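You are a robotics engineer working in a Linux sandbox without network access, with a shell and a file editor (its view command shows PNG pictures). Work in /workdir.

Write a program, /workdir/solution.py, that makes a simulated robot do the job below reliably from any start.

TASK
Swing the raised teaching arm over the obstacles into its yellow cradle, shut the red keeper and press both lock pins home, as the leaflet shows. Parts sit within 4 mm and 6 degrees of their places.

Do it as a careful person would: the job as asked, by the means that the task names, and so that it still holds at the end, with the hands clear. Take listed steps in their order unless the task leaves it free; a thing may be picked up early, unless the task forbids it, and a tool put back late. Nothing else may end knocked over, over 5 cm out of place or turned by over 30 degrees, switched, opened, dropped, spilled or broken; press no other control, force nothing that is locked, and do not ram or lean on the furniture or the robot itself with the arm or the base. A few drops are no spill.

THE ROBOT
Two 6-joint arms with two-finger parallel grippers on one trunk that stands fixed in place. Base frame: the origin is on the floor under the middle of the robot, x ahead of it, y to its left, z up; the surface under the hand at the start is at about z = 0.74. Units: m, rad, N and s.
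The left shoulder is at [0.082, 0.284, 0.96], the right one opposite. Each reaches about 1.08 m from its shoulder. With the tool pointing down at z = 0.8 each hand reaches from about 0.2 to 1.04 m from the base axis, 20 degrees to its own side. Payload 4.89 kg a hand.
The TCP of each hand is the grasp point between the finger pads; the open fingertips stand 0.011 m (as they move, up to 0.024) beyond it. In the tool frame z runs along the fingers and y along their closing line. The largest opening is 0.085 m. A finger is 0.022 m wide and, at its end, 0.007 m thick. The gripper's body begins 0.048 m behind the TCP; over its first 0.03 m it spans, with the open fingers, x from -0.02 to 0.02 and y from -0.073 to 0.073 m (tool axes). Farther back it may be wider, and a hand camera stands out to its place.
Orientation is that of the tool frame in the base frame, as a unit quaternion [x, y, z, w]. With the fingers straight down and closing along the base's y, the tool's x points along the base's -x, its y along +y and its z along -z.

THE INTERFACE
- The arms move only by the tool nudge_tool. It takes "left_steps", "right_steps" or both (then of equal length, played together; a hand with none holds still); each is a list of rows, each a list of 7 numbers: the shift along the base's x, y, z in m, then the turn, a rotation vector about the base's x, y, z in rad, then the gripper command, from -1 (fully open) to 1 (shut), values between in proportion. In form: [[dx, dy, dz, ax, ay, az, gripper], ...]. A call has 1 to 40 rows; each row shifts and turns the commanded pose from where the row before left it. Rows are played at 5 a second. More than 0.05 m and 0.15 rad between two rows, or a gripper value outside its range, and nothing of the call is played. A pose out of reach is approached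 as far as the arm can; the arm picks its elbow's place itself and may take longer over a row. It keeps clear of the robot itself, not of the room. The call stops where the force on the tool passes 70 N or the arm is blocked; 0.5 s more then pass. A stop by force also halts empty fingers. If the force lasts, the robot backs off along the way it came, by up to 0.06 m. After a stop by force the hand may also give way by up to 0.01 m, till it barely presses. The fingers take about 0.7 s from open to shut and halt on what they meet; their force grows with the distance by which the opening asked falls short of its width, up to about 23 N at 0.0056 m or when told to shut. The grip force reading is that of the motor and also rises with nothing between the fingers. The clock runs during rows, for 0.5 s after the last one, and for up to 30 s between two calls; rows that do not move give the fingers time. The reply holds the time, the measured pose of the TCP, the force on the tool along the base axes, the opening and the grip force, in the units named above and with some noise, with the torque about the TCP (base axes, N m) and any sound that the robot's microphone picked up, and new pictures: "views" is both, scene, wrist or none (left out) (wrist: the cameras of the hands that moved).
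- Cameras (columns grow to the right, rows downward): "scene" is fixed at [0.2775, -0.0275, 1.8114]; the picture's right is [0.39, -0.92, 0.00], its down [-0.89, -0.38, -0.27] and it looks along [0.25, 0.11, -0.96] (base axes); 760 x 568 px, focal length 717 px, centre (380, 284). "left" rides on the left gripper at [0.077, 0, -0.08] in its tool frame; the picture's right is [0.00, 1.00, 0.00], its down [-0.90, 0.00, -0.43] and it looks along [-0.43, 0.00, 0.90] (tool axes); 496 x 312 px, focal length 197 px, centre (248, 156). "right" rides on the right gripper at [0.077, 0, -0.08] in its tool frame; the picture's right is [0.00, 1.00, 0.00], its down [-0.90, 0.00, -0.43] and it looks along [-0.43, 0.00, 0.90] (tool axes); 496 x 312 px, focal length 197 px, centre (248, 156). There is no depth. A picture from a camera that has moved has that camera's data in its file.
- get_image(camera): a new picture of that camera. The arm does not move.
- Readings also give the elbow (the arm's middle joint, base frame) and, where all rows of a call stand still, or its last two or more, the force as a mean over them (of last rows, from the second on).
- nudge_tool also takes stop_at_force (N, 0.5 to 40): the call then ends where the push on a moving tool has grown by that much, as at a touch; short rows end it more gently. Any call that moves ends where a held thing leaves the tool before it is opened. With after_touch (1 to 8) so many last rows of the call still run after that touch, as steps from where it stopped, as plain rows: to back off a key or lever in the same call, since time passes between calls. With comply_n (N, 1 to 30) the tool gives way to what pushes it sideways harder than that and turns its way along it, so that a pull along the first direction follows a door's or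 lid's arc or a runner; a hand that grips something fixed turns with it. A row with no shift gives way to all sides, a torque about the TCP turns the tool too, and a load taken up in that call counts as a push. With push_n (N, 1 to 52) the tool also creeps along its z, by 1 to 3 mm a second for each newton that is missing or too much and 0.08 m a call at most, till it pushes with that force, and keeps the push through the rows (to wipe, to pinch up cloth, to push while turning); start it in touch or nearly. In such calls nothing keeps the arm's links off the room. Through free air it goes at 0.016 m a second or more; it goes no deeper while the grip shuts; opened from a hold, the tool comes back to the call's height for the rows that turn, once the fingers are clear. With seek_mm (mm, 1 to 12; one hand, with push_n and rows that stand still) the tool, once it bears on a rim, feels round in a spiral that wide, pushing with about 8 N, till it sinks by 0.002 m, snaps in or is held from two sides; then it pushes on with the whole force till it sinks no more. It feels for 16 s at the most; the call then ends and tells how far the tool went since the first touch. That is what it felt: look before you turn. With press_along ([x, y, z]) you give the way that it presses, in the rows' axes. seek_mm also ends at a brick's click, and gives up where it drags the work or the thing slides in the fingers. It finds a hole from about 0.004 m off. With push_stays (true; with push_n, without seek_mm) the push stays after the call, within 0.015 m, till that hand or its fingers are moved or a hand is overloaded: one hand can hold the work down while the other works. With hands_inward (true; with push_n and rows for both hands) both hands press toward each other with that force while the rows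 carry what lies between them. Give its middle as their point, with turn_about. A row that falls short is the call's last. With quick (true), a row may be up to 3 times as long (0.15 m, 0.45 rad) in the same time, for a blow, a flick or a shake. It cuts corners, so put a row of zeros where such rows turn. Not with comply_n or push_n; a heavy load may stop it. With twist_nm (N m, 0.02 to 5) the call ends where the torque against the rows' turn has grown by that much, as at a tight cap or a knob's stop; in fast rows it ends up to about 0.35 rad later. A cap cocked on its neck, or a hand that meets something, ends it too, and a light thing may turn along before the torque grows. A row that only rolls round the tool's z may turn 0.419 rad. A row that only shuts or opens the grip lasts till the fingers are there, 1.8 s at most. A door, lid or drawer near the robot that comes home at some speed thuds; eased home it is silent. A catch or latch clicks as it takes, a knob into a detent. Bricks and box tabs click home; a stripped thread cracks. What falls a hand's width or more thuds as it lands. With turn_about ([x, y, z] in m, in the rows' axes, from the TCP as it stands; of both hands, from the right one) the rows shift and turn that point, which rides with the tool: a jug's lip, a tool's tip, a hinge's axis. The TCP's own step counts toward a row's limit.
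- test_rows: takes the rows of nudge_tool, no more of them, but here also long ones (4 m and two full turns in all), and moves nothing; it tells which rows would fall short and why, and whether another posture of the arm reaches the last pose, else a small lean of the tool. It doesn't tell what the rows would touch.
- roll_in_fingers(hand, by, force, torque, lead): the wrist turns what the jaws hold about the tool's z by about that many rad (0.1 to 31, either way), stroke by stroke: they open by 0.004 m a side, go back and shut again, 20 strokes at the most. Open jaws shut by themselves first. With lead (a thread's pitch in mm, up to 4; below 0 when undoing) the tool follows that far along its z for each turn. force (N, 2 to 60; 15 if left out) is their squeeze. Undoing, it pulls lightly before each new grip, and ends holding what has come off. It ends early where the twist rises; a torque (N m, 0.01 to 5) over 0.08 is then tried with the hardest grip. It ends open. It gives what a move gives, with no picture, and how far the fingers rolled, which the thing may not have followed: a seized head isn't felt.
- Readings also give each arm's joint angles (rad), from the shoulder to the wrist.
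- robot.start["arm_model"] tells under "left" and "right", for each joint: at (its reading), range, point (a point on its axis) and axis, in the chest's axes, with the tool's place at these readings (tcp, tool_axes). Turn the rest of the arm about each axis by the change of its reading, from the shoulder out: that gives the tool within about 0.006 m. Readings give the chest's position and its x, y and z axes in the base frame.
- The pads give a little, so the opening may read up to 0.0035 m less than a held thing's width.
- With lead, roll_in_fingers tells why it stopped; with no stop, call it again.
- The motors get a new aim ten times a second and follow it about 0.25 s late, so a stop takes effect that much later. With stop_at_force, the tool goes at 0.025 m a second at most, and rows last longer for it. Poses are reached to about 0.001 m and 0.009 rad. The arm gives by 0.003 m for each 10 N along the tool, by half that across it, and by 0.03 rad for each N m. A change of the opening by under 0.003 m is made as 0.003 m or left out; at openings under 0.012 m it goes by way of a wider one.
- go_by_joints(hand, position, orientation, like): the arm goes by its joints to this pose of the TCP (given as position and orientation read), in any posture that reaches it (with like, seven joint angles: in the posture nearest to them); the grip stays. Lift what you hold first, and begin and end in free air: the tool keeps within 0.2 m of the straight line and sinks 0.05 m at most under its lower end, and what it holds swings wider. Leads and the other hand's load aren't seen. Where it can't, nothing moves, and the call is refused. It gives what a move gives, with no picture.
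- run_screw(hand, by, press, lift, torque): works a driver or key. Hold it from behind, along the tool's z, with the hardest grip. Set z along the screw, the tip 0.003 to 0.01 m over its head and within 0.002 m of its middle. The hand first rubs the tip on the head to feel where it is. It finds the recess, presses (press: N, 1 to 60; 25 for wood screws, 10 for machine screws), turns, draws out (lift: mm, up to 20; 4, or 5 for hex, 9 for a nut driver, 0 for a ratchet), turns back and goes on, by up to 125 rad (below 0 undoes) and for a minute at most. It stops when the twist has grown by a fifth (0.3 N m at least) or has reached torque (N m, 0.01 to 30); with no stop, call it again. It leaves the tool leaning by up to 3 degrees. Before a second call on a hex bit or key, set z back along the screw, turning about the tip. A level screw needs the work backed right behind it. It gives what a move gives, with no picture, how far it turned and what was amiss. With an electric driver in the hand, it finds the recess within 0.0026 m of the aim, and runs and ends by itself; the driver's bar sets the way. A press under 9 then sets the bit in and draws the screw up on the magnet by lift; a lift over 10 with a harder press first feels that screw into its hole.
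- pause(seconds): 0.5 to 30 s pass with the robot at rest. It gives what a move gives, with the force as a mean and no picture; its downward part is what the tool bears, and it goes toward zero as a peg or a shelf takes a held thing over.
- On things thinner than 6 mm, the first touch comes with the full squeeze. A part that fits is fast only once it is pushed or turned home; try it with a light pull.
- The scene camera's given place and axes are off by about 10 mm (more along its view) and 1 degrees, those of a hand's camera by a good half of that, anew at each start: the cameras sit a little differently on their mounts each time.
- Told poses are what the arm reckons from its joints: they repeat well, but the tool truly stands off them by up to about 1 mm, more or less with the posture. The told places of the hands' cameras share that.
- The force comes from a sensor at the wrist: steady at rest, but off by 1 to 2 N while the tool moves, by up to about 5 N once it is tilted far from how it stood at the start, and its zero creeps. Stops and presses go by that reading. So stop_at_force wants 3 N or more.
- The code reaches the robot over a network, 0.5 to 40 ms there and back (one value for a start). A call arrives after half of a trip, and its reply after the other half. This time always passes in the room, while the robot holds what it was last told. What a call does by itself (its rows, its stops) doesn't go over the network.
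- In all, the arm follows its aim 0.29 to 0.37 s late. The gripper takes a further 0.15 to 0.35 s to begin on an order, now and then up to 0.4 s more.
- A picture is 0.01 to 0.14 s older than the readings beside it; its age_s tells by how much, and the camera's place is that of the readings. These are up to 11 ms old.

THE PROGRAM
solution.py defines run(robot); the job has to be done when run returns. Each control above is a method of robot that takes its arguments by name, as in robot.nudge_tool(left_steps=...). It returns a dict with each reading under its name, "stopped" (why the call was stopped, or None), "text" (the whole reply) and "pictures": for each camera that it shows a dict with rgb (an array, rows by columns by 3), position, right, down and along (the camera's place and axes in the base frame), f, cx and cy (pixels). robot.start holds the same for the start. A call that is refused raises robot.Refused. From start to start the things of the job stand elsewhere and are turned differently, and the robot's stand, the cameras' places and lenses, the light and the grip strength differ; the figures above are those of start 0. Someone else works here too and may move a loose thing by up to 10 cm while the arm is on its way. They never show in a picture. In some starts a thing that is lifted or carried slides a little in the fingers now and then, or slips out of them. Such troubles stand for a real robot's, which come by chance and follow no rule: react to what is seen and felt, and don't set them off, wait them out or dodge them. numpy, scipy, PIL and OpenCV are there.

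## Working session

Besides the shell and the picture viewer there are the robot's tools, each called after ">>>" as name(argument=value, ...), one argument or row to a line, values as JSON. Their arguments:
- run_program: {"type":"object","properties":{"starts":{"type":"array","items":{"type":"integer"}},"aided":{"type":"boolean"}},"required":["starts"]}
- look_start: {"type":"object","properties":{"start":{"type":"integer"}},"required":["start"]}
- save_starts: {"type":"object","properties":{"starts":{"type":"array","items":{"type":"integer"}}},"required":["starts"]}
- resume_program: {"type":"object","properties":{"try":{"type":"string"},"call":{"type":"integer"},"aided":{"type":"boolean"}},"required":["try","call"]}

Start 0 reads:
clock: 0.0
left_position: [0.6137, 0.3732, 1.062]
left_orientation: [0.0, 1.0, 0.0, 0.001]
left_ft_force: [0.0, 0.0, 0.0]
left_torque: [0.0, 0.0, 0.0]
left_finger_gap: 0.0851
left_gripper_force: 0.0
left_joint angles: [-0.159, 0.129, 0.0, 1.641, 1.772, 1.571, -0.159]
left_elbow: [0.115, 0.4219, 1.3809]
right_position: [0.6101, -0.2235, 1.0191]
right_orientation: [0.0, 1.0, 0.0, 0.0]
right_ft_force: [0.0, 0.0, 0.0]
right_torque: [0.0, 0.0, 0.0]
right_finger_gap: 0.0851
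right_gripper_force: 0.1
right_joint angles: [0.112, 0.222, 0.0, 1.644, 1.866, 1.571, 0.112]
right_elbow: [0.152, -0.4028, 1.375]
chest position: [0.0001, 0.0001, 0.96]
chest axes: [[1.0, 0.0, 0.0], [0.0, 1.0, 0.0], [0.0, 0.0, 1.0]]
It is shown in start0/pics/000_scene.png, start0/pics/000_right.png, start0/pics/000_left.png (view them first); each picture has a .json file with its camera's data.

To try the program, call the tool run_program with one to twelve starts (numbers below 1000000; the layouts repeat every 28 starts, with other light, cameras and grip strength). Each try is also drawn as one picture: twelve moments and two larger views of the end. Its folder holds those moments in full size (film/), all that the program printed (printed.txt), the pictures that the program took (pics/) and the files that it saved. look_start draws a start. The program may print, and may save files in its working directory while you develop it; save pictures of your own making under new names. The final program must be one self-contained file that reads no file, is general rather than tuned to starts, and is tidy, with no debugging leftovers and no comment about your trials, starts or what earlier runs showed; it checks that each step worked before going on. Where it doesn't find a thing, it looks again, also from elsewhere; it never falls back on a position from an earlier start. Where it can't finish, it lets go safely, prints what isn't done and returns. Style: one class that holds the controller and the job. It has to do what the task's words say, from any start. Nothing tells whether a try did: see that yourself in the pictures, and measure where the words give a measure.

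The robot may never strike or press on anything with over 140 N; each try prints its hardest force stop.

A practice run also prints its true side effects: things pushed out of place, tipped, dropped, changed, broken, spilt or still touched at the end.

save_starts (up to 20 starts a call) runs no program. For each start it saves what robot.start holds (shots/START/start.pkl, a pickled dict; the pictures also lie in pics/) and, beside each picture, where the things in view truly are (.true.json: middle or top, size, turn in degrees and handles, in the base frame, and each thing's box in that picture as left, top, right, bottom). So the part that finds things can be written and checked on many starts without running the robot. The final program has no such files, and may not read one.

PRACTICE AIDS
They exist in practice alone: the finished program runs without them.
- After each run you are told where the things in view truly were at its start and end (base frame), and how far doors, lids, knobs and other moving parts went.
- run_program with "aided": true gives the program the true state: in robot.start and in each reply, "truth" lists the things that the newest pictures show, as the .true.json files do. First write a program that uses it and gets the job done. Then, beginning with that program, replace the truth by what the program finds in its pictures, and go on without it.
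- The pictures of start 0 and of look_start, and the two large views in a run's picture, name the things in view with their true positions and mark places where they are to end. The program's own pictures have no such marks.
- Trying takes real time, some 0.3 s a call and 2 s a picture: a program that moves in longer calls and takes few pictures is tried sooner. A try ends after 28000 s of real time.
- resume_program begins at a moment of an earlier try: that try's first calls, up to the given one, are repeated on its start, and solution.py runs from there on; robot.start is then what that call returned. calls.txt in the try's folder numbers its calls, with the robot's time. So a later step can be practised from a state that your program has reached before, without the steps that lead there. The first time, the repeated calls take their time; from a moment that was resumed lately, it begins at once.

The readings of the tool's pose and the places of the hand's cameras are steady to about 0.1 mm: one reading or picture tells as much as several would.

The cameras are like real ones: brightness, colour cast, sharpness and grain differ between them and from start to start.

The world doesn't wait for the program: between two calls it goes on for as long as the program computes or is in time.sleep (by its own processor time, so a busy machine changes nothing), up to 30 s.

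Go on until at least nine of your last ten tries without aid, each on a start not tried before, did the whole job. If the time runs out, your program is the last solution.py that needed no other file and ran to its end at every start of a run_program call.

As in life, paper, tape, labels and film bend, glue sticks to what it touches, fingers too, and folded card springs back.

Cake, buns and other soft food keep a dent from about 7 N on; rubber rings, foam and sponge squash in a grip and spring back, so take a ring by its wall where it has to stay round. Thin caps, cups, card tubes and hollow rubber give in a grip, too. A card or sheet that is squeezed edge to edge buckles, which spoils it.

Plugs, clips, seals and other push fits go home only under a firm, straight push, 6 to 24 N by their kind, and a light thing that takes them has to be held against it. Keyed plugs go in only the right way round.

```bash
cd /workdir; ls -laR . | head -50; cat start0/pics/*.json
```

```text
.:
total 16
drwxr-xr-x  4 agent agent 4096 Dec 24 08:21 .
drwxr-xr-x 22 root  root  4096 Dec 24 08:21 ..
drwxr-xr-x  2 agent agent 4096 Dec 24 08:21 pics
drwxr-xr-x  3 agent agent 4096 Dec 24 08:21 start0

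./pics:
total 8
drwxr-xr-x 2 agent agent 4096 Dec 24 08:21 .
drwxr-xr-x 4 agent agent 4096 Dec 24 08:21 ..

./start0:
total 12
drwxr-xr-x 3 agent agent 4096 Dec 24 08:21 .
drwxr-xr-x 4 agent agent 4096 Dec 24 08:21 ..
drwxr-xr-x 2 agent agent 4096 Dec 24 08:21 pics

./start0/pics:
total 1028
drwxr-xr-x 2 agent agent   4096 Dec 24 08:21 .
drwxr-xr-x 3 agent agent   4096 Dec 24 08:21 ..
-rw-r--r-- 1 agent agent    195 Jan  1  1970 000_left.json
-rw-r--r-- 1 agent agent 196210 Jan  1  1970 000_left.png
-rw-r--r-- 1 agent agent    192 Jan  1  1970 000_right.json
-rw-r--r-- 1 agent agent 225618 Jan  1  1970 000_right.png
-rw-r--r-- 1 agent agent    198 Jan  1  1970 000_scene.json
-rw-r--r-- 1 agent agent 604976 Jan  1  1970 000_scene.png
{"position": [0.5377, 0.3726, 1.1421], "right": [0.0002, 1.0, 0.0014], "down": [0.9027, -0.0008, 0.4303], "along": [0.4303, 0.0013, -0.9027], "f": 196.7, "cx": 248.0, "cy": 156.0, "age_s": 0.097}{"position": [0.533, -0.2212, 1.098], "right": [0.001, 1.0, 0.0017], "down": [0.9031, -0.0017, 0.4294], "along": [0.4294, 0.0011, -0.9031], "f": 196.7, "cx": 248.0, "cy": 156.0, "age_s": 0.09}{"position": [0.2775, -0.0275, 1.8114], "right": [0.3932, -0.9194, 0.0], "down": [-0.8859, -0.3789, -0.2676], "along": [0.246, 0.1052, -0.9635], "f": 717.4, "cx": 380.0, "cy": 284.0, "age_s": 0.086}
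```

View /workdir/start0/pics/000_scene.png

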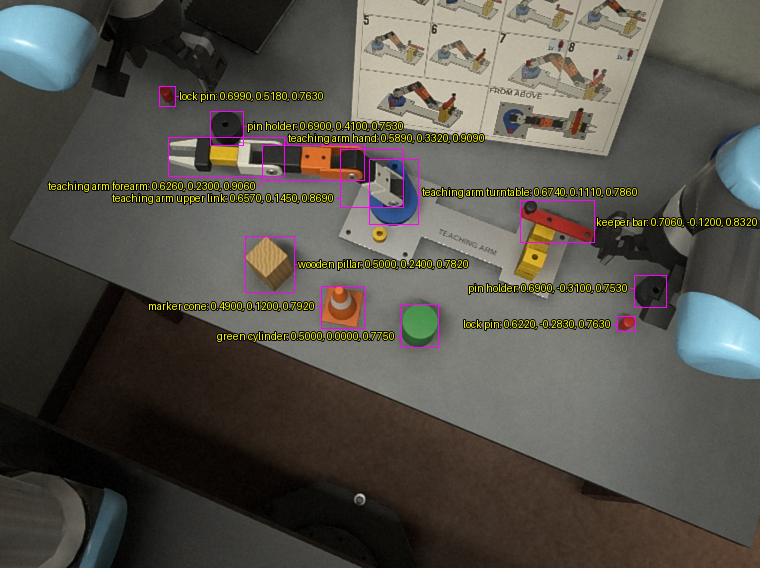

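View /workdir/start0/pics/000_right.png

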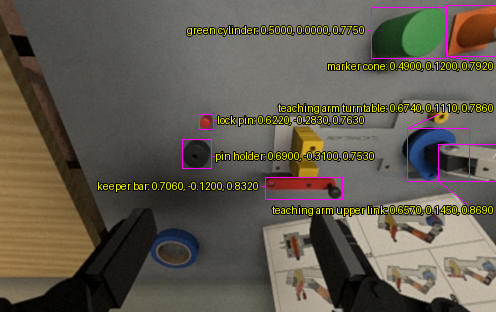

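View /workdir/start0/pics/000_left.png

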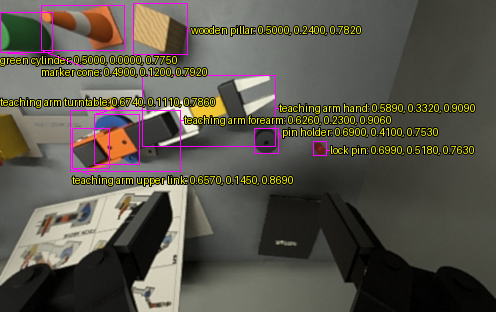

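>>> save_starts(
  starts=[0,1,2,3,4,5,6,7,8,9,10,11,12,13,14,15,16,17,18,19],
)

```text
shots/0: start.pkl, pics/000_scene.true.json, pics/000_right.true.json, pics/000_left.true.json
shots/1: start.pkl, pics/000_scene.true.json, pics/000_right.true.json, pics/000_left.true.json
shots/2: start.pkl, pics/000_scene.true.json, pics/000_right.true.json, pics/000_left.true.json
shots/3: start.pkl, pics/000_scene.true.json, pics/000_right.true.json, pics/000_left.true.json
shots/4: start.pkl, pics/000_scene.true.json, pics/000_right.true.json, pics/000_left.true.json
shots/5: start.pkl, pics/000_scene.true.json, pics/000_right.true.json, pics/000_left.true.json
shots/6: start.pkl, pics/000_scene.true.json, pics/000_right.true.json, pics/000_left.true.json
shots/7: start.pkl, pics/000_scene.true.json, pics/000_right.true.json, pics/000_left.true.json
shots/8: start.pkl, pics/000_scene.true.json, pics/000_right.true.json, pics/000_left.true.json
shots/9: start.pkl, pics/000_scene.true.json, pics/000_right.true.json, pics/000_left.true.json
shots/10: start.pkl, pics/000_scene.true.json, pics/000_right.true.json, pics/000_left.true.json
shots/11: start.pkl, pics/000_scene.true.json, pics/000_right.true.json, pics/000_left.true.json
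shots/12: start.pkl, pics/000_scene.true.json, pics/000_right.true.json, pics/000_left.true.json
shots/13: start.pkl, pics/000_scene.true.json, pics/000_right.true.json, pics/000_left.true.json
shots/14: start.pkl, pics/000_scene.true.json, pics/000_right.true.json, pics/000_left.true.json
shots/15: start.pkl, pics/000_scene.true.json, pics/000_right.true.json, pics/000_left.true.json
shots/16: start.pkl, pics/000_scene.true.json, pics/000_right.true.json, pics/000_left.true.json
shots/17: start.pkl, pics/000_scene.true.json, pics/000_right.true.json, pics/000_left.true.json
shots/18: start.pkl, pics/000_scene.true.json, pics/000_right.true.json, pics/000_left.true.json
shots/19: start.pkl, pics/000_scene.true.json, pics/000_right.true.json, pics/000_left.true.json
```

>>> save_starts(
  starts=[20,21,22,23,24,25,26,27],
)

```text
shots/20: start.pkl, pics/000_scene.true.json, pics/000_right.true.json, pics/000_left.true.json
shots/21: start.pkl, pics/000_scene.true.json, pics/000_right.true.json, pics/000_left.true.json
shots/22: start.pkl, pics/000_scene.true.json, pics/000_right.true.json, pics/000_left.true.json
shots/23: start.pkl, pics/000_scene.true.json, pics/000_right.true.json, pics/000_left.true.json
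shots/24: start.pkl, pics/000_scene.true.json, pics/000_right.true.json, pics/000_left.true.json
shots/25: start.pkl, pics/000_scene.true.json, pics/000_right.true.json, pics/000_left.true.json
shots/26: start.pkl, pics/000_scene.true.json, pics/000_right.true.json, pics/000_left.true.json
shots/27: start.pkl, pics/000_scene.true.json, pics/000_right.true.json, pics/000_left.true.json
```

```bash
cd /workdir; ls shots/0 shots/0/pics; cat shots/0/pics/000_scene.true.json; python3 -c "
import pickle
s=pickle.load(open('shots/0/start.pkl','rb'))
for k,v in s.items():
    if k=='pictures': print(k, {kk:list(vv.keys()) for kk,vv in v.items()})
    else: print(k,v)
"; nproc; free -g; python3 -c "import cv2,scipy,numpy;print(cv2.__version__,scipy.__version__,numpy.__version__)"; pip list 2>/dev/null
```

```text
shots/0:
pics
start.pkl

shots/0/pics:
000_left.json
000_left.png
000_left.true.json
000_right.json
000_right.png
000_right.true.json
000_scene.json
000_scene.png
000_scene.true.json
{"time_s": 0.0, "things": [{"name": "lock pin", "centre": [0.699, 0.518, 0.763], "size": [0.018, 0.018, 0.046], "yaw": 125.0, "tilt": 0, "foot_top_z": [0.74, 0.786], "box": [159, 86, 175, 106]}, {"name": "lock pin", "centre": [0.622, -0.283, 0.763], "size": [0.018, 0.018, 0.046], "yaw": 75.0, "tilt": 0, "foot_top_z": [0.74, 0.786], "box": [617, 316, 635, 331]}, {"name": "teaching arm hand", "centre": [0.589, 0.332, 0.909], "moves": "turns", "axis": [0.94, 0.34, 0.0], "pivot": [0.612, 0.268, 0.907], "now": -42.0, "shut_open": [0.0, -42.0], "box": [168, 137, 284, 176]}, {"name": "teaching arm forearm", "centre": [0.626, 0.23, 0.906], "moves": "turns", "axis": [0.94, 0.34, 0.0], "pivot": [0.65, 0.165, 0.903], "now": 28.0, "shut_open": [0.0, 28.0], "box": [262, 145, 364, 180]}, {"name": "keeper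 bar", "centre": [0.706, -0.12, 0.832], "handles": [[0.706, -0.085, 0.853]], "moves": "turns", "axis": [0.0, 0.0, 1.0], "pivot": [0.706, -0.118, 0.824], "now": 90.0, "shut_open": [0.0, 90.0], "box": [520, 200, 594, 242]}, {"name": "pin holder", "centre": [0.69, -0.31, 0.753], "size": [0.048, 0.048, 0.027], "yaw": -90.0, "tilt": 0, "foot_top_z": [0.74, 0.767], "box": [634, 275, 666, 307]}, {"name": "teaching arm upper link", "centre": [0.657, 0.145, 0.869], "moves": "turns", "axis": [0.94, 0.34, 0.0], "pivot": [0.67, 0.11, 0.81], "now": 16.0, "shut_open": [0.0, 16.0], "box": [340, 149, 403, 207]}, {"name": "pin holder", "centre": [0.69, 0.41, 0.753], "size": [0.048, 0.048, 0.027], "yaw": -90.0, "tilt": 0, "foot_top_z": [0.74, 0.767], "box": [210, 111, 243, 145]}, {"name": "wooden pillar", "centre": [0.5, 0.24, 0.782], "size": [0.045, 0.045, 0.085], "yaw": -110.0, "tilt": 0, "foot_top_z": [0.74, 0.825], "box": [245, 236, 294, 292]}, {"name": "green cylinder", "centre": [0.5, 0.0, 0.775], "size": [0.052, 0.052, 0.07], "yaw": -90.0, "tilt": 0, "foot_top_z": [0.74, 0.81], "box": [401, 304, 438, 347]}, {"name": "teaching arm turntable", "centre": [0.674, 0.111, 0.786], "moves": "turns", "axis": [0.0, 0.0, 1.0], "pivot": [0.67, 0.11, 0.767], "now": -160.0, "shut_open": [0.0, -160.0], "box": [369, 159, 418, 224]}, {"name": "marker cone", "centre": [0.49, 0.12, 0.792], "size": [0.056, 0.056, 0.105], "yaw": -78.0, "tilt": 0, "foot_top_z": [0.74, 0.845], "box": [321, 286, 364, 328]}]}stopped None
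text clock: 0.0
left_position: [0.6137, 0.3732, 1.062]
left_orientation: [0.0, 1.0, 0.0, 0.001]
left_ft_force: [0.0, 0.0, 0.0]
left_torque: [0.0, 0.0, 0.0]
left_finger_gap: 0.0851
left_gripper_force: 0.0
left_joint angles: [-0.159, 0.129, 0.0, 1.641, 1.772, 1.571, -0.159]
left_elbow: [0.115, 0.4219, 1.3809]
right_position: [0.6101, -0.2235, 1.0191]
right_orientation: [0.0, 1.0, 0.0, 0.0]
right_ft_force: [0.0, 0.0, 0.0]
right_torque: [0.0, 0.0, 0.0]
right_finger_gap: 0.0851
right_gripper_force: 0.1
right_joint angles: [0.112, 0.222, 0.0, 1.644, 1.866, 1.571, 0.112]
right_elbow: [0.152, -0.4028, 1.375]
chest position: [0.0001, 0.0001, 0.96]
chest axes: [[1.0, 0.0, 0.0], [0.0, 1.0, 0.0], [0.0, 0.0, 1.0]]
clock 0.0
left_position [0.6137, 0.3732, 1.062]
left_orientation [0.0, 1.0, 0.0, 0.001]
left_ft_force [0.0, 0.0, 0.0]
left_torque [0.0, 0.0, 0.0]
left_finger_gap 0.0851
left_gripper_force 0.0
left_joint angles [-0.159, 0.129, 0.0, 1.641, 1.772, 1.571, -0.159]
left_elbow [0.115, 0.4219, 1.3809]
right_position [0.6101, -0.2235, 1.0191]
right_orientation [0.0, 1.0, 0.0, 0.0]
right_ft_force [0.0, 0.0, 0.0]
right_torque [0.0, 0.0, 0.0]
right_finger_gap 0.0851
right_gripper_force 0.1
right_joint angles [0.112, 0.222, 0.0, 1.644, 1.866, 1.571, 0.112]
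right_elbow [0.152, -0.4028, 1.375]
chest position [0.0001, 0.0001, 0.96]
chest axes [[1.0, 0.0, 0.0], [0.0, 1.0, 0.0], [0.0, 0.0, 1.0]]
pictures {'scene': ['position', 'right', 'down', 'along', 'f', 'cx', 'cy', 'age_s', 'rgb'], 'right': ['position', 'right', 'down', 'along', 'f', 'cx', 'cy', 'age_s', 'rgb'], 'left': ['position', 'right', 'down', 'along', 'f', 'cx', 'cy', 'age_s', 'rgb']}
arm_model {'left': {'at': [-0.15935, 0.12933, 0.0, 1.64043, 1.77081, 1.57062, -0.15882], 'range': [[-2.96706, 2.96706], [-1.65806, 1.95477], [0.0, 0.0], [0.03491, 2.86234], [-1.15192, 4.76475], [-2.96706, 2.96706], [-3.05433, 3.05433]], 'point': [[0.06, 0.42, 0.0], [0.0819, 0.2837, 0.0], [0.0819, 0.2837, 0.0], [0.1152, 0.4218, 0.4214], [0.4946, 0.4828, 0.3439], [0.5148, 0.3574, 0.3439], [0.6136, 0.3732, 0.244]], 'axis': [[0.0, 0.0, -1.0], [-0.1587, 0.9873, 0.0], [0.0, 0.0, 0.0], [-0.1587, 0.9873, 0.0], [0.1587, -0.9873, 0.0], [0.9873, 0.1587, 0.001], [-0.001, 0.0001, 1.0]], 'slides': [False, False, False, False, False, False, False], 'tcp': [0.6138, 0.3732, 0.102], 'tool_axes': [[-1.0, -0.0005, -0.001], [-0.0005, 1.0, -0.0001], [0.001, -0.0001, -1.0]]}, 'right': {'at': [0.1117, 0.22131, 0.0, 1.64358, 1.86523, 1.57062, 0.1124], 'range': [[-2.96706, 2.96706], [-1.65806, 1.95477], [0.0, 0.0], [0.03491, 2.86234], [-1.15192, 4.76475], [-2.96706, 2.96706], [-3.05433, 3.05433]], 'point': [[0.06, -0.42, 0.0], [0.0446, -0.2829, 0.0], [0.0446, -0.2829, 0.0], [0.1519, -0.4026, 0.4146], [0.5248, -0.3608, 0.301], [0.5106, -0.2346, 0.301], [0.61, -0.2234, 0.201]], 'axis': [[0.0, 0.0, 1.0], [-0.1115, 0.9938, 0.0], [0.0, 0.0, 0.0], [-0.1115, 0.9938, 0.0], [0.1115, -0.9938, 0.0], [-0.9938, -0.1115, -0.0002], [0.0002, 0.0002, -1.0]], 'slides': [False, False, False, False, False, False, False], 'tcp': [0.61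, -0.2234, 0.059], 'tool_axes': [[-1.0, 0.0006, -0.0002], [0.0006, 1.0, 0.0002], [0.0002, 0.0002, -1.0]]}}
2
               total        used        free      shared  buff/cache   available
Mem:               3           0           3           0           0           3
Swap:              0           0           0
4.12.0 1.16.1 2.3.5
```

View /workdir/shots/0/pics/000_scene.png

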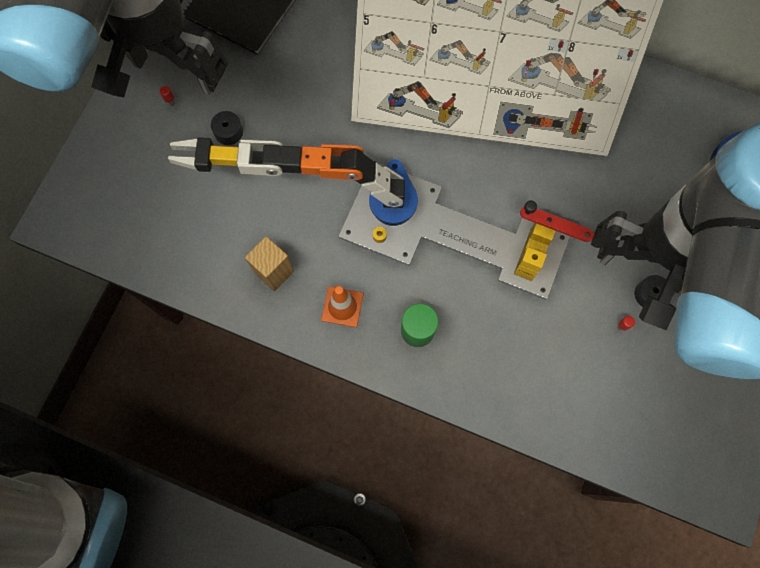

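```bash
cd /workdir; mkdir -p w; cat > w/sum.py <<'E'
import json,pickle,numpy as np
for s in range(28):
    st=pickle.load(open(f'shots/{s}/start.pkl','rb'))
    th={}
    L=[]
    for c in ['scene','left','right']:
        for t in json.load(open(f'shots/{s}/pics/000_{c}.true.json'))['things']:
            k=(t['name'],tuple(t['centre']))
            if k not in th: th[k]=t; t['cams']=''
            th[k]['cams']+=c[0]
    print('---',s,st['left_position'],st['right_position'],np.round(st['pictures']['scene']['position'],2),st['pictures']['scene']['f'],st['pictures']['left']['f'],st['chest position'])
    for k,t in sorted(th.items()):
        print('  ',t['name'],t['centre'],t.get('yaw',''),t.get('tilt',''),t.get('pivot',''),t.get('now',''),t.get('handles',''),t.get('foot_top_z',''),t['cams'])
E
python3 w/sum.py > w/sum.txt; head -130 w/sum.txt
python3 -c "
from PIL import Image
for j in range(5):
    im=Image.new('RGB',(760*3,568*2))
    for i in range(6):
        s=j*6+i
        if s<28: im.paste(Image.open(f'shots/{s}/pics/000_scene.png'),(760*(i%3),568*(i//3)))
    im.save(f'w/m{j}.png')
"
```

```text
--- 0 [0.6137, 0.3732, 1.062] [0.6101, -0.2235, 1.0191] [ 0.28 -0.03  1.81] 717.4 196.7 [0.0001, 0.0001, 0.96]
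   green cylinder [0.5, 0.0, 0.775] -90.0 0    [0.74, 0.81] slr
   keeper bar [0.706, -0.12, 0.832]   [0.706, -0.118, 0.824] 90.0 [[0.706, -0.085, 0.853]]  slr
   lock pin [0.622, -0.283, 0.763] 75.0 0    [0.74, 0.786] slr
   lock pin [0.699, 0.518, 0.763] 125.0 0    [0.74, 0.786] slr
   marker cone [0.49, 0.12, 0.792] -78.0 0    [0.74, 0.845] slr
   pin holder [0.69, -0.31, 0.753] -90.0 0    [0.74, 0.767] slr
   pin holder [0.69, 0.41, 0.753] -90.0 0    [0.74, 0.767] slr
   teaching arm forearm [0.626, 0.23, 0.906]   [0.65, 0.165, 0.903] 28.0   slr
   teaching arm hand [0.589, 0.332, 0.909]   [0.612, 0.268, 0.907] -42.0   slr
   teaching arm turntable [0.674, 0.111, 0.786]   [0.67, 0.11, 0.767] -160.0   slr
   teaching arm upper link [0.657, 0.145, 0.869]   [0.67, 0.11, 0.81] 16.0   slr
   wooden pillar [0.5, 0.24, 0.782] -110.0 0    [0.74, 0.825] slr
--- 1 [0.5317, 0.334, 1.0911] [0.5468, -0.1215, 1.0592] [ 0.51 -0.48  1.54] 725.0 196.7 [-0.0001, -0.0002, 0.9601]
   green cylinder [0.6, -0.1, 0.775] -90.0 0    [0.74, 0.81] slr
   keeper bar [0.806, -0.22, 0.832]   [0.806, -0.218, 0.824] 90.0 [[0.806, -0.185, 0.853]]  slr
   lock pin [0.766, 0.374, 0.763] 18.0 0    [0.74, 0.786] slr
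   lock pin [0.867, -0.03, 0.763] 76.0 0    [0.74, 0.786] slr
   marker cone [0.59, 0.02, 0.792] -78.0 0    [0.74, 0.845] slr
   pin holder [0.79, 0.31, 0.753] -90.0 0    [0.74, 0.767] slr
   teaching arm forearm [0.726, 0.13, 0.906]   [0.75, 0.065, 0.903] 28.0   slr
   teaching arm hand [0.689, 0.232, 0.909]   [0.712, 0.168, 0.907] -42.0   slr
   teaching arm turntable [0.774, 0.011, 0.786]   [0.77, 0.01, 0.767] -160.0   slr
   teaching arm upper link [0.757, 0.045, 0.869]   [0.77, 0.01, 0.81] 16.0   slr
   wooden pillar [0.6, 0.14, 0.782] -110.0 0    [0.74, 0.825] slr
--- 2 [0.6025, 0.2931, 1.0359] [0.6013, -0.2661, 1.0729] [0.53 0.07 1.8 ] 776.6 196.7 [0.0002, -0.0001, 0.9599]
   green cylinder [0.6, 0.05, 0.775] -90.0 0    [0.74, 0.81] slr
   keeper bar [0.806, -0.07, 0.832]   [0.806, -0.068, 0.824] 90.0 [[0.806, -0.035, 0.853]]  slr
   lock pin [0.791, 0.29, 0.763] -20.0 0    [0.74, 0.786] slr
   lock pin [0.901, -0.267, 0.763] 23.0 0    [0.74, 0.786] slr
   marker cone [0.59, 0.17, 0.792] -78.0 0    [0.74, 0.845] slr
   pin holder [0.79, -0.26, 0.753] -90.0 0    [0.74, 0.767] slr
   pin holder [0.79, 0.46, 0.753] -90.0 0    [0.74, 0.767] slr
   teaching arm forearm [0.726, 0.28, 0.906]   [0.75, 0.215, 0.903] 28.0   slr
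   teaching arm hand [0.689, 0.382, 0.909]   [0.712, 0.318, 0.907] -42.0   slr
   teaching arm turntable [0.774, 0.161, 0.786]   [0.77, 0.16, 0.767] -160.0   slr
   teaching arm upper link [0.757, 0.195, 0.869]   [0.77, 0.16, 0.81] 16.0   slr
   wooden pillar [0.6, 0.29, 0.782] -110.0 0    [0.74, 0.825] slr
--- 3 [0.5943, 0.2882, 1.1199] [0.6336, -0.3828, 1.0964] [ 0.25 -0.16  1.72] 662.7 196.7 [-0.0001, -0.0, 0.96]
   keeper bar [0.706, -0.17, 0.832]   [0.706, -0.168, 0.824] 90.0 [[0.706, -0.135, 0.853]]  slr
   lock pin [0.529, -0.223, 0.763] -47.0 0    [0.74, 0.786] slr
   lock pin [0.645, 0.189, 0.763] -172.0 0    [0.74, 0.786] slr
   marker cone [0.49, 0.07, 0.792] -78.0 0    [0.74, 0.845] slr
   pin holder [0.69, -0.36, 0.753] -90.0 0    [0.74, 0.767] slr
   pin holder [0.69, 0.36, 0.753] -90.0 0    [0.74, 0.767] slr
   teaching arm forearm [0.626, 0.18, 0.906]   [0.65, 0.115, 0.903] 28.0   slr
   teaching arm hand [0.589, 0.282, 0.909]   [0.612, 0.218, 0.907] -42.0   slr
   teaching arm turntable [0.674, 0.062, 0.786]   [0.67, 0.06, 0.767] -160.0   slr
   teaching arm upper link [0.657, 0.095, 0.869]   [0.67, 0.06, 0.81] 16.0   slr
   wooden pillar [0.5, 0.19, 0.782] -110.0 0    [0.74, 0.825] slr
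--- 4 [0.5281, 0.29, 1.0647] [0.6039, -0.2007, 1.0633] [ 0.17 -0.32  1.63] 611.2 196.7 [0.0001, -0.0, 0.9601]
   green cylinder [0.4, -0.05, 0.775] -90.0 0    [0.74, 0.81] slr
   keeper bar [0.606, -0.17, 0.832]   [0.606, -0.168, 0.824] 90.0 [[0.606, -0.135, 0.853]]  slr
   leaflet [0.825, 0.01, 0.873] -98.0 0    [0.74, 1.005] slr
   lock pin [0.47, -0.288, 0.763] -32.0 0    [0.74, 0.786] slr
   lock pin [0.662, 0.364, 0.763] -7.0 0    [0.74, 0.786] slr
   marker cone [0.39, 0.07, 0.792] -78.0 0    [0.74, 0.845] slr
   pin holder [0.59, -0.36, 0.753] -90.0 0    [0.74, 0.767] slr
   pin holder [0.59, 0.36, 0.753] -90.0 0    [0.74, 0.767] slr
   teaching arm forearm [0.526, 0.18, 0.906]   [0.55, 0.115, 0.903] 28.0   slr
   teaching arm hand [0.489, 0.282, 0.909]   [0.512, 0.218, 0.907] -42.0   slr
   teaching arm turntable [0.574, 0.061, 0.786]   [0.57, 0.06, 0.767] -160.0   slr
   teaching arm upper link [0.557, 0.095, 0.869]   [0.57, 0.06, 0.81] 16.0   slr
   wooden pillar [0.4, 0.19, 0.782] -110.0 0    [0.74, 0.825] slr
--- 5 [0.6496, 0.3034, 1.0185] [0.5652, -0.3113, 1.114] [-0.07 -0.45  1.83] 780.3 196.7 [-0.0003, 0.0001, 0.96]
   green cylinder [0.45, -0.05, 0.775] -90.0 0    [0.74, 0.81] slr
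   keeper bar [0.656, -0.17, 0.832]   [0.656, -0.168, 0.824] 90.0 [[0.656, -0.135, 0.853]]  slr
   leaflet [0.831, 0.083, 0.873] -100.0 0    [0.74, 1.005] slr
   lock pin [0.541, -0.273, 0.763] -90.0 0    [0.74, 0.786] slr
   lock pin [0.665, 0.261, 0.763] -48.0 0    [0.74, 0.786] slr
   marker cone [0.44, 0.07, 0.792] -78.0 0    [0.74, 0.845] slr
   notebook [0.9, 0.44, 0.746] -97.0 0    [0.74, 0.753] slr
   pin holder [0.64, -0.36, 0.753] -90.0 0    [0.74, 0.767] slr
   pin holder [0.64, 0.36, 0.753] -90.0 0    [0.74, 0.767] slr
   teaching arm forearm [0.576, 0.18, 0.906]   [0.6, 0.115, 0.903] 28.0   slr
   teaching arm hand [0.539, 0.282, 0.909]   [0.562, 0.218, 0.907] -42.0   slr
   teaching arm turntable [0.624, 0.062, 0.786]   [0.62, 0.06, 0.767] -160.0   slr
   teaching arm upper link [0.607, 0.095, 0.869]   [0.62, 0.06, 0.81] 16.0   slr
   wooden pillar [0.45, 0.19, 0.782] -110.0 0    [0.74, 0.825] slr
--- 6 [0.5811, 0.1918, 1.054] [0.5478, -0.3293, 1.0352] [-0.08 -0.95  1.38] 780.3 196.7 [0.0, -0.0001, 0.9599]
   green cylinder [0.5, -0.1, 0.775] -90.0 0    [0.74, 0.81] slr
   keeper bar [0.706, -0.22, 0.832]   [0.706, -0.218, 0.824] 90.0 [[0.706, -0.185, 0.853]]  slr
   leaflet [0.855, -0.168, 0.873] -94.0 0    [0.74, 1.005] slr
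   lock pin [0.592, 0.276, 0.763] 53.0 0    [0.74, 0.786] slr
   lock pin [0.598, -0.386, 0.763] 43.0 0    [0.74, 0.786] slr
   marker cone [0.49, 0.02, 0.792] -78.0 0    [0.74, 0.845] slr
   pin holder [0.69, -0.41, 0.753] -90.0 0    [0.74, 0.767] slr
   pin holder [0.69, 0.31, 0.753] -90.0 0    [0.74, 0.767] slr
   teaching arm forearm [0.626, 0.13, 0.906]   [0.65, 0.065, 0.903] 28.0   slr
   teaching arm hand [0.589, 0.232, 0.909]   [0.612, 0.168, 0.907] -42.0   slr
   teaching arm turntable [0.674, 0.011, 0.786]   [0.67, 0.01, 0.767] -160.0   slr
   teaching arm upper link [0.657, 0.045, 0.869]   [0.67, 0.01, 0.81] 16.0   slr
   wooden pillar [0.5, 0.14, 0.782] -110.0 0    [0.74, 0.825] slr
--- 7 [0.5134, 0.2256, 1.0944] [0.6794, -0.3807, 1.0368] [ 0.11 -0.77  1.78] 780.3 196.7 [0.0, -0.0, 0.96]
   green cylinder [0.4, -0.05, 0.775] -90.0 0    [0.74, 0.81] slr
   keeper bar [0.606, -0.17, 0.832]   [0.606, -0.168, 0.824] 90.0 [[0.606, -0.135, 0.853]]  slr
   leaflet [0.783, 0.074, 0.873] -88.0 0    [0.74, 1.005] slr
   lock pin [0.639, 0.154, 0.763] -104.0 0    [0.74, 0.786] slr
   lock pin [0.709, -0.212, 0.763] -20.0 0    [0.74, 0.786] slr
   marker cone [0.39, 0.07, 0.792] -78.0 0    [0.74, 0.845] slr
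   masking tape [0.85, -0.44, 0.752] -83.0 0    [0.74, 0.765] slr
   pin holder [0.59, -0.36, 0.753] -90.0 0    [0.74, 0.767] slr
   pin holder [0.59, 0.36, 0.753] -90.0 0    [0.74, 0.767] slr
   teaching arm forearm [0.526, 0.18, 0.906]   [0.55, 0.115, 0.903] 28.0   slr
   teaching arm hand [0.489, 0.282, 0.909]   [0.512, 0.218, 0.907] -42.0   slr
   teaching arm turntable [0.574, 0.061, 0.786]   [0.57, 0.06, 0.767] -160.0   slr
   teaching arm upper link [0.557, 0.095, 0.869]   [0.57, 0.06, 0.81] 16.0   slr
   wooden pillar [0.4, 0.19, 0.782] -110.0 0    [0.74, 0.825] slr
--- 8 [0.6663, 0.3006, 1.0146] [0.6373, -0.3292, 1.029] [ 0.15 -0.36  1.62] 780.3 196.7 [-0.0, 0.0, 0.9602]
   green cylinder [0.5, -0.1, 0.775] -90.0 0    [0.74, 0.81] slr
   keeper bar [0.706, -0.22, 0.832]   [0.706, -0.218, 0.824] 90.0 [[0.706, -0.185, 0.853]]  slr
   leaflet [0.859, -0.105, 0.873] -90.0 0    [0.74, 1.005] slr
   lock pin [0.597, -0.317, 0.763] -176.0 0    [0.74, 0.786] slr
   lock pin [0.758, 0.405, 0.763] -135.0 0    [0.74, 0.786] slr
   marker cone [0.49, 0.02, 0.792] -78.0 0    [0.74, 0.845] slr
   masking tape [0.95, -0.49, 0.752] -83.0 0    [0.74, 0.765] slr
   notebook [0.95, 0.39, 0.746] -97.0 0    [0.74, 0.753] slr
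   pin holder [0.69, -0.41, 0.753] -90.0 0    [0.74, 0.767] slr
   pin holder [0.69, 0.31, 0.753] -90.0 0    [0.74, 0.767] slr
   teaching arm forearm [0.626, 0.13, 0.906]   [0.65, 0.065, 0.903] 28.0   slr
   teaching arm hand [0.589, 0.232, 0.909]   [0.612, 0.168, 0.907] -42.0   slr
   teaching arm turntable [0.674, 0.012, 0.786]   [0.67, 0.01, 0.767] -160.0   slr
   teaching arm upper link [0.657, 0.045, 0.869]   [0.67, 0.01, 0.81] 16.0   slr
   wooden pillar [0.5, 0.14, 0.782] -110.0 0    [0.74, 0.825] slr
--- 9 [0.6504, 0.2942, 1.0691] [0.5886, -0.2372, 1.044] [0.18 0.37 1.63] 690.1 196.7 [-0.0002, 0.0, 0.9601]
   green cylinder [0.45, -0.05, 0.775] -90.0 0    [0.74, 0.81] slr
   keeper bar [0.656, -0.17, 0.832]   [0.656, -0.168, 0.824] 90.0 [[0.656, -0.135, 0.853]]  slr
   leaflet [0.881, -0.024, 0.873] -82.0 0    [0.74, 1.005] slr
   lock pin [0.494, 0.305, 0.763] 122.0 0    [0.74, 0.786] slr
   lock pin [0.715, -0.234, 0.763] -150.0 0    [0.74, 0.786] slr
```

View /workdir/w/m0.png

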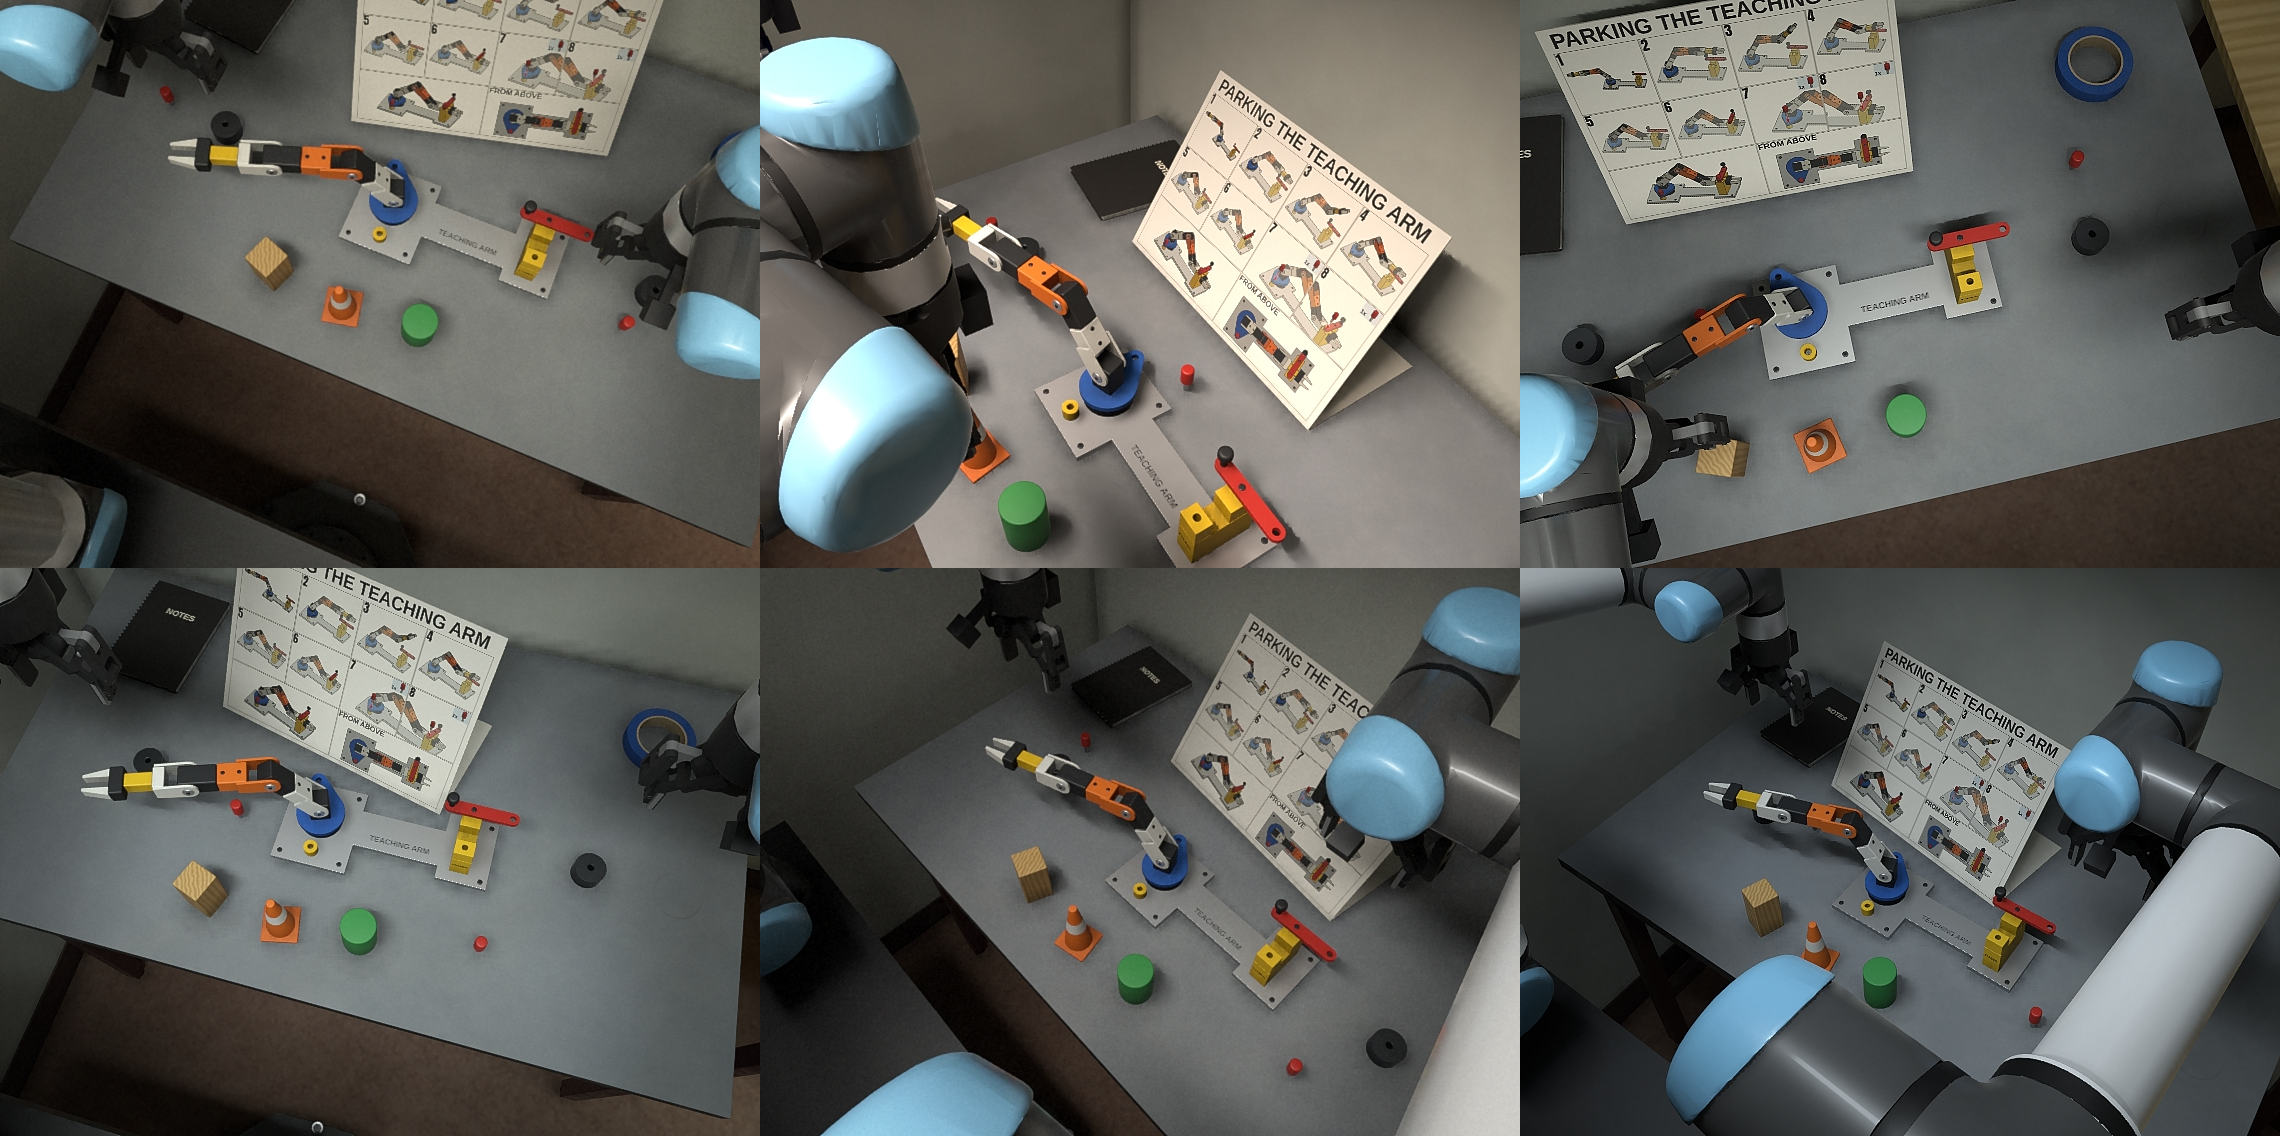

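```bash
cd /workdir; cat > w/sum2.py <<'E'
import json,pickle,numpy as np
np.set_printoptions(precision=3,suppress=True)
for s in range(28):
    st=pickle.load(open(f'shots/{s}/start.pkl','rb'))
    th={}
    for c in ['scene','left','right']:
        for t in json.load(open(f'shots/{s}/pics/000_{c}.true.json'))['things']:
            th[(t['name'],tuple(t['centre']))]=t
    T=list(th.values())
    tt=[t for t in T if 'turntable' in t['name']][0]
    p=np.array(tt['pivot'])
    g=lambda n:[t for t in T if n in t['name']]
    print(s,p,[t['now'] for t in T if 'now' in t],[np.array(t['pivot'])[:2]-p[:2] for t in g('keeper')],'pins',*[np.array(t['centre'])[:2]-p[:2] for t in g('lock pin')],[t['tilt'] for t in g('lock pin')],'leaf',*[(np.array(t['centre'])[:2]-p[:2],t['yaw'],t['size']) for t in g('leaflet')])
E
python3 w/sum2.py | sed 's/array//g'
```

```text
0 [0.67  0.11  0.767] [-42.0, 28.0, 90.0, 16.0, -160.0] [([ 0.036, -0.228])] pins [0.029 0.408] [-0.048 -0.393] [0, 0] leaf
1 [0.77  0.01  0.767] [-42.0, 16.0, 28.0, 90.0, -160.0] [([ 0.036, -0.228])] pins [-0.004  0.364] [ 0.097 -0.04 ] [0, 0] leaf
2 [0.77  0.16  0.767] [-42.0, 28.0, 16.0, -160.0, 90.0] [([ 0.036, -0.228])] pins [0.021 0.13 ] [ 0.131 -0.427] [0, 0] leaf
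3 [0.67  0.06  0.767] [-42.0, 28.0, 16.0, 90.0, -160.0] [([ 0.036, -0.228])] pins [-0.025  0.129] [-0.141 -0.283] [0, 0] leaf
4 [0.57  0.06  0.767] [-42.0, 28.0, 90.0, 16.0, -160.0] [([ 0.036, -0.228])] pins [0.092 0.304] [-0.1   -0.348] [0, 0] leaf (([ 0.255, -0.05 ]), -98.0, [0.42, 0.193, 0.265])
5 [0.62  0.06  0.767] [-42.0, 28.0, 16.0, 90.0, -160.0] [([ 0.036, -0.228])] pins [0.045 0.201] [-0.079 -0.333] [0, 0] leaf (([0.211, 0.023]), -100.0, [0.42, 0.193, 0.265])
6 [0.67  0.01  0.767] [-42.0, 28.0, 16.0, 90.0, -160.0] [([ 0.036, -0.228])] pins [-0.078  0.266] [-0.072 -0.396] [0, 0] leaf (([ 0.185, -0.178]), -94.0, [0.42, 0.193, 0.265])
7 [0.57  0.06  0.767] [28.0, -42.0, 16.0, 90.0, -160.0] [([ 0.036, -0.228])] pins [0.069 0.094] [ 0.139 -0.272] [0, 0] leaf (([0.213, 0.014]), -88.0, [0.42, 0.193, 0.265])
8 [0.67  0.01  0.767] [-42.0, 28.0, 90.0, 16.0, -160.0] [([ 0.036, -0.228])] pins [0.088 0.395] [-0.073 -0.327] [0, 0] leaf (([ 0.189, -0.115]), -90.0, [0.42, 0.193, 0.265])
9 [0.62  0.06  0.767] [-42.0, 28.0, 90.0, 16.0, -160.0] [([ 0.036, -0.228])] pins [-0.126  0.245] [ 0.095 -0.294] [0, 0] leaf (([ 0.261, -0.084]), -82.0, [0.42, 0.193, 0.265])
10 [0.57  0.06  0.767] [28.0, 16.0, -42.0, 90.0, -160.0] [([ 0.036, -0.228])] pins [-0.006  0.135] [-0.015 -0.342] [0, 0] leaf (([ 0.225, -0.054]), -97.0, [0.42, 0.193, 0.265])
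11 [0.72  0.06  0.767] [-42.0, 28.0, 16.0, -160.0, 90.0] [([ 0.036, -0.228])] pins [-0.101  0.105] [ 0.098 -0.04 ] [0, 0] leaf
12 [0.67  0.11  0.767] [28.0, -42.0, 16.0, 90.0, -160.0] [([ 0.036, -0.228])] pins [0.015 0.066] [-0.062 -0.398] [0, 0] leaf
13 [0.67  0.06  0.767] [-42.0, 28.0, 90.0, 16.0, -160.0] [([ 0.036, -0.228])] pins [0.019 0.411] [ 0.035 -0.173] [0, 0] leaf
14 [0.57  0.06  0.767] [28.0, 16.0, -42.0, -160.0, 90.0] [([ 0.036, -0.228])] pins [0.024 0.204] [-0.017 -0.35 ] [0, 0] leaf (([ 0.218, -0.146]), -85.0, [0.42, 0.193, 0.265])
15 [ 0.67  -0.04   0.767] [-42.0, 28.0, 90.0, 16.0, -160.0] [([ 0.036, -0.228])] pins [-0.068  0.303] [-0.104 -0.255] [0, 0] leaf (([0.179, 0.034]), -78.0, [0.42, 0.193, 0.265])
16 [0.77  0.16  0.767] [28.0, -42.0, 90.0, 16.0, -160.0] [([ 0.036, -0.228])] pins [0.031 0.072] [ 0.021 -0.345] [0, 0] leaf
17 [0.57  0.01  0.767] [28.0, -42.0, 16.0, 90.0, -160.0] [([ 0.036, -0.228])] pins [0.055 0.053] [-0.039 -0.126] [90, 0] leaf (([ 0.206, -0.167]), -97.0, [0.42, 0.193, 0.265])
18 [ 0.52  -0.09   0.767] [90.0, -42.0, 28.0, 16.0, -160.0] [([ 0.036, -0.228])] pins [0.043 0.365] [ 0.092 -0.226] [0, 0] leaf (([ 0.285, -0.066]), -95.0, [0.42, 0.193, 0.265])
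19 [0.67  0.01  0.767] [-42.0, 90.0, 28.0, 16.0, -160.0] [([ 0.036, -0.228])] pins [-0.101  0.13 ] [ 0.073 -0.113] [0, 0] leaf (([ 0.223, -0.172]), -93.0, [0.42, 0.193, 0.265])
20 [0.52  0.21  0.767] [28.0, -42.0, 90.0, 16.0, -160.0] [([ 0.036, -0.228])] pins [-0.018  0.11 ] [-0.036 -0.373] [0, 0] leaf (([ 0.226, -0.2  ]), -94.0, [0.42, 0.193, 0.265])
21 [0.57  0.06  0.767] [28.0, -42.0, 16.0, -160.0, 90.0] [([ 0.036, -0.228])] pins [0.079 0.179] [-0.063 -0.525] [0, 0] leaf (([ 0.246, -0.077]), -73.0, [0.42, 0.193, 0.265])
22 [0.72  0.06  0.767] [-42.0, 28.0, 16.0, -160.0] [] pins [0.081 0.186] [ 0.159 -0.534] [0, 0] leaf
23 [0.72  0.01  0.767] [28.0, -42.0, 16.0, -160.0, 90.0] [([ 0.036, -0.228])] pins [0.128 0.116] [-0.073 -0.467] [0, 0] leaf (([0.286, 0.031]), -91.0, [0.42, 0.193, 0.265])Traceback (most recent call last):
  File "/workdir/w/sum2.py", line 10, in <module>
    tt=[t for t in T if 'turntable' in t['name']][0]
       ~~~~~~~~~~~~~~~~~~~~~~~~~~~~~~~~~~~~~~~~~~^^^
IndexError: list index out of range
```

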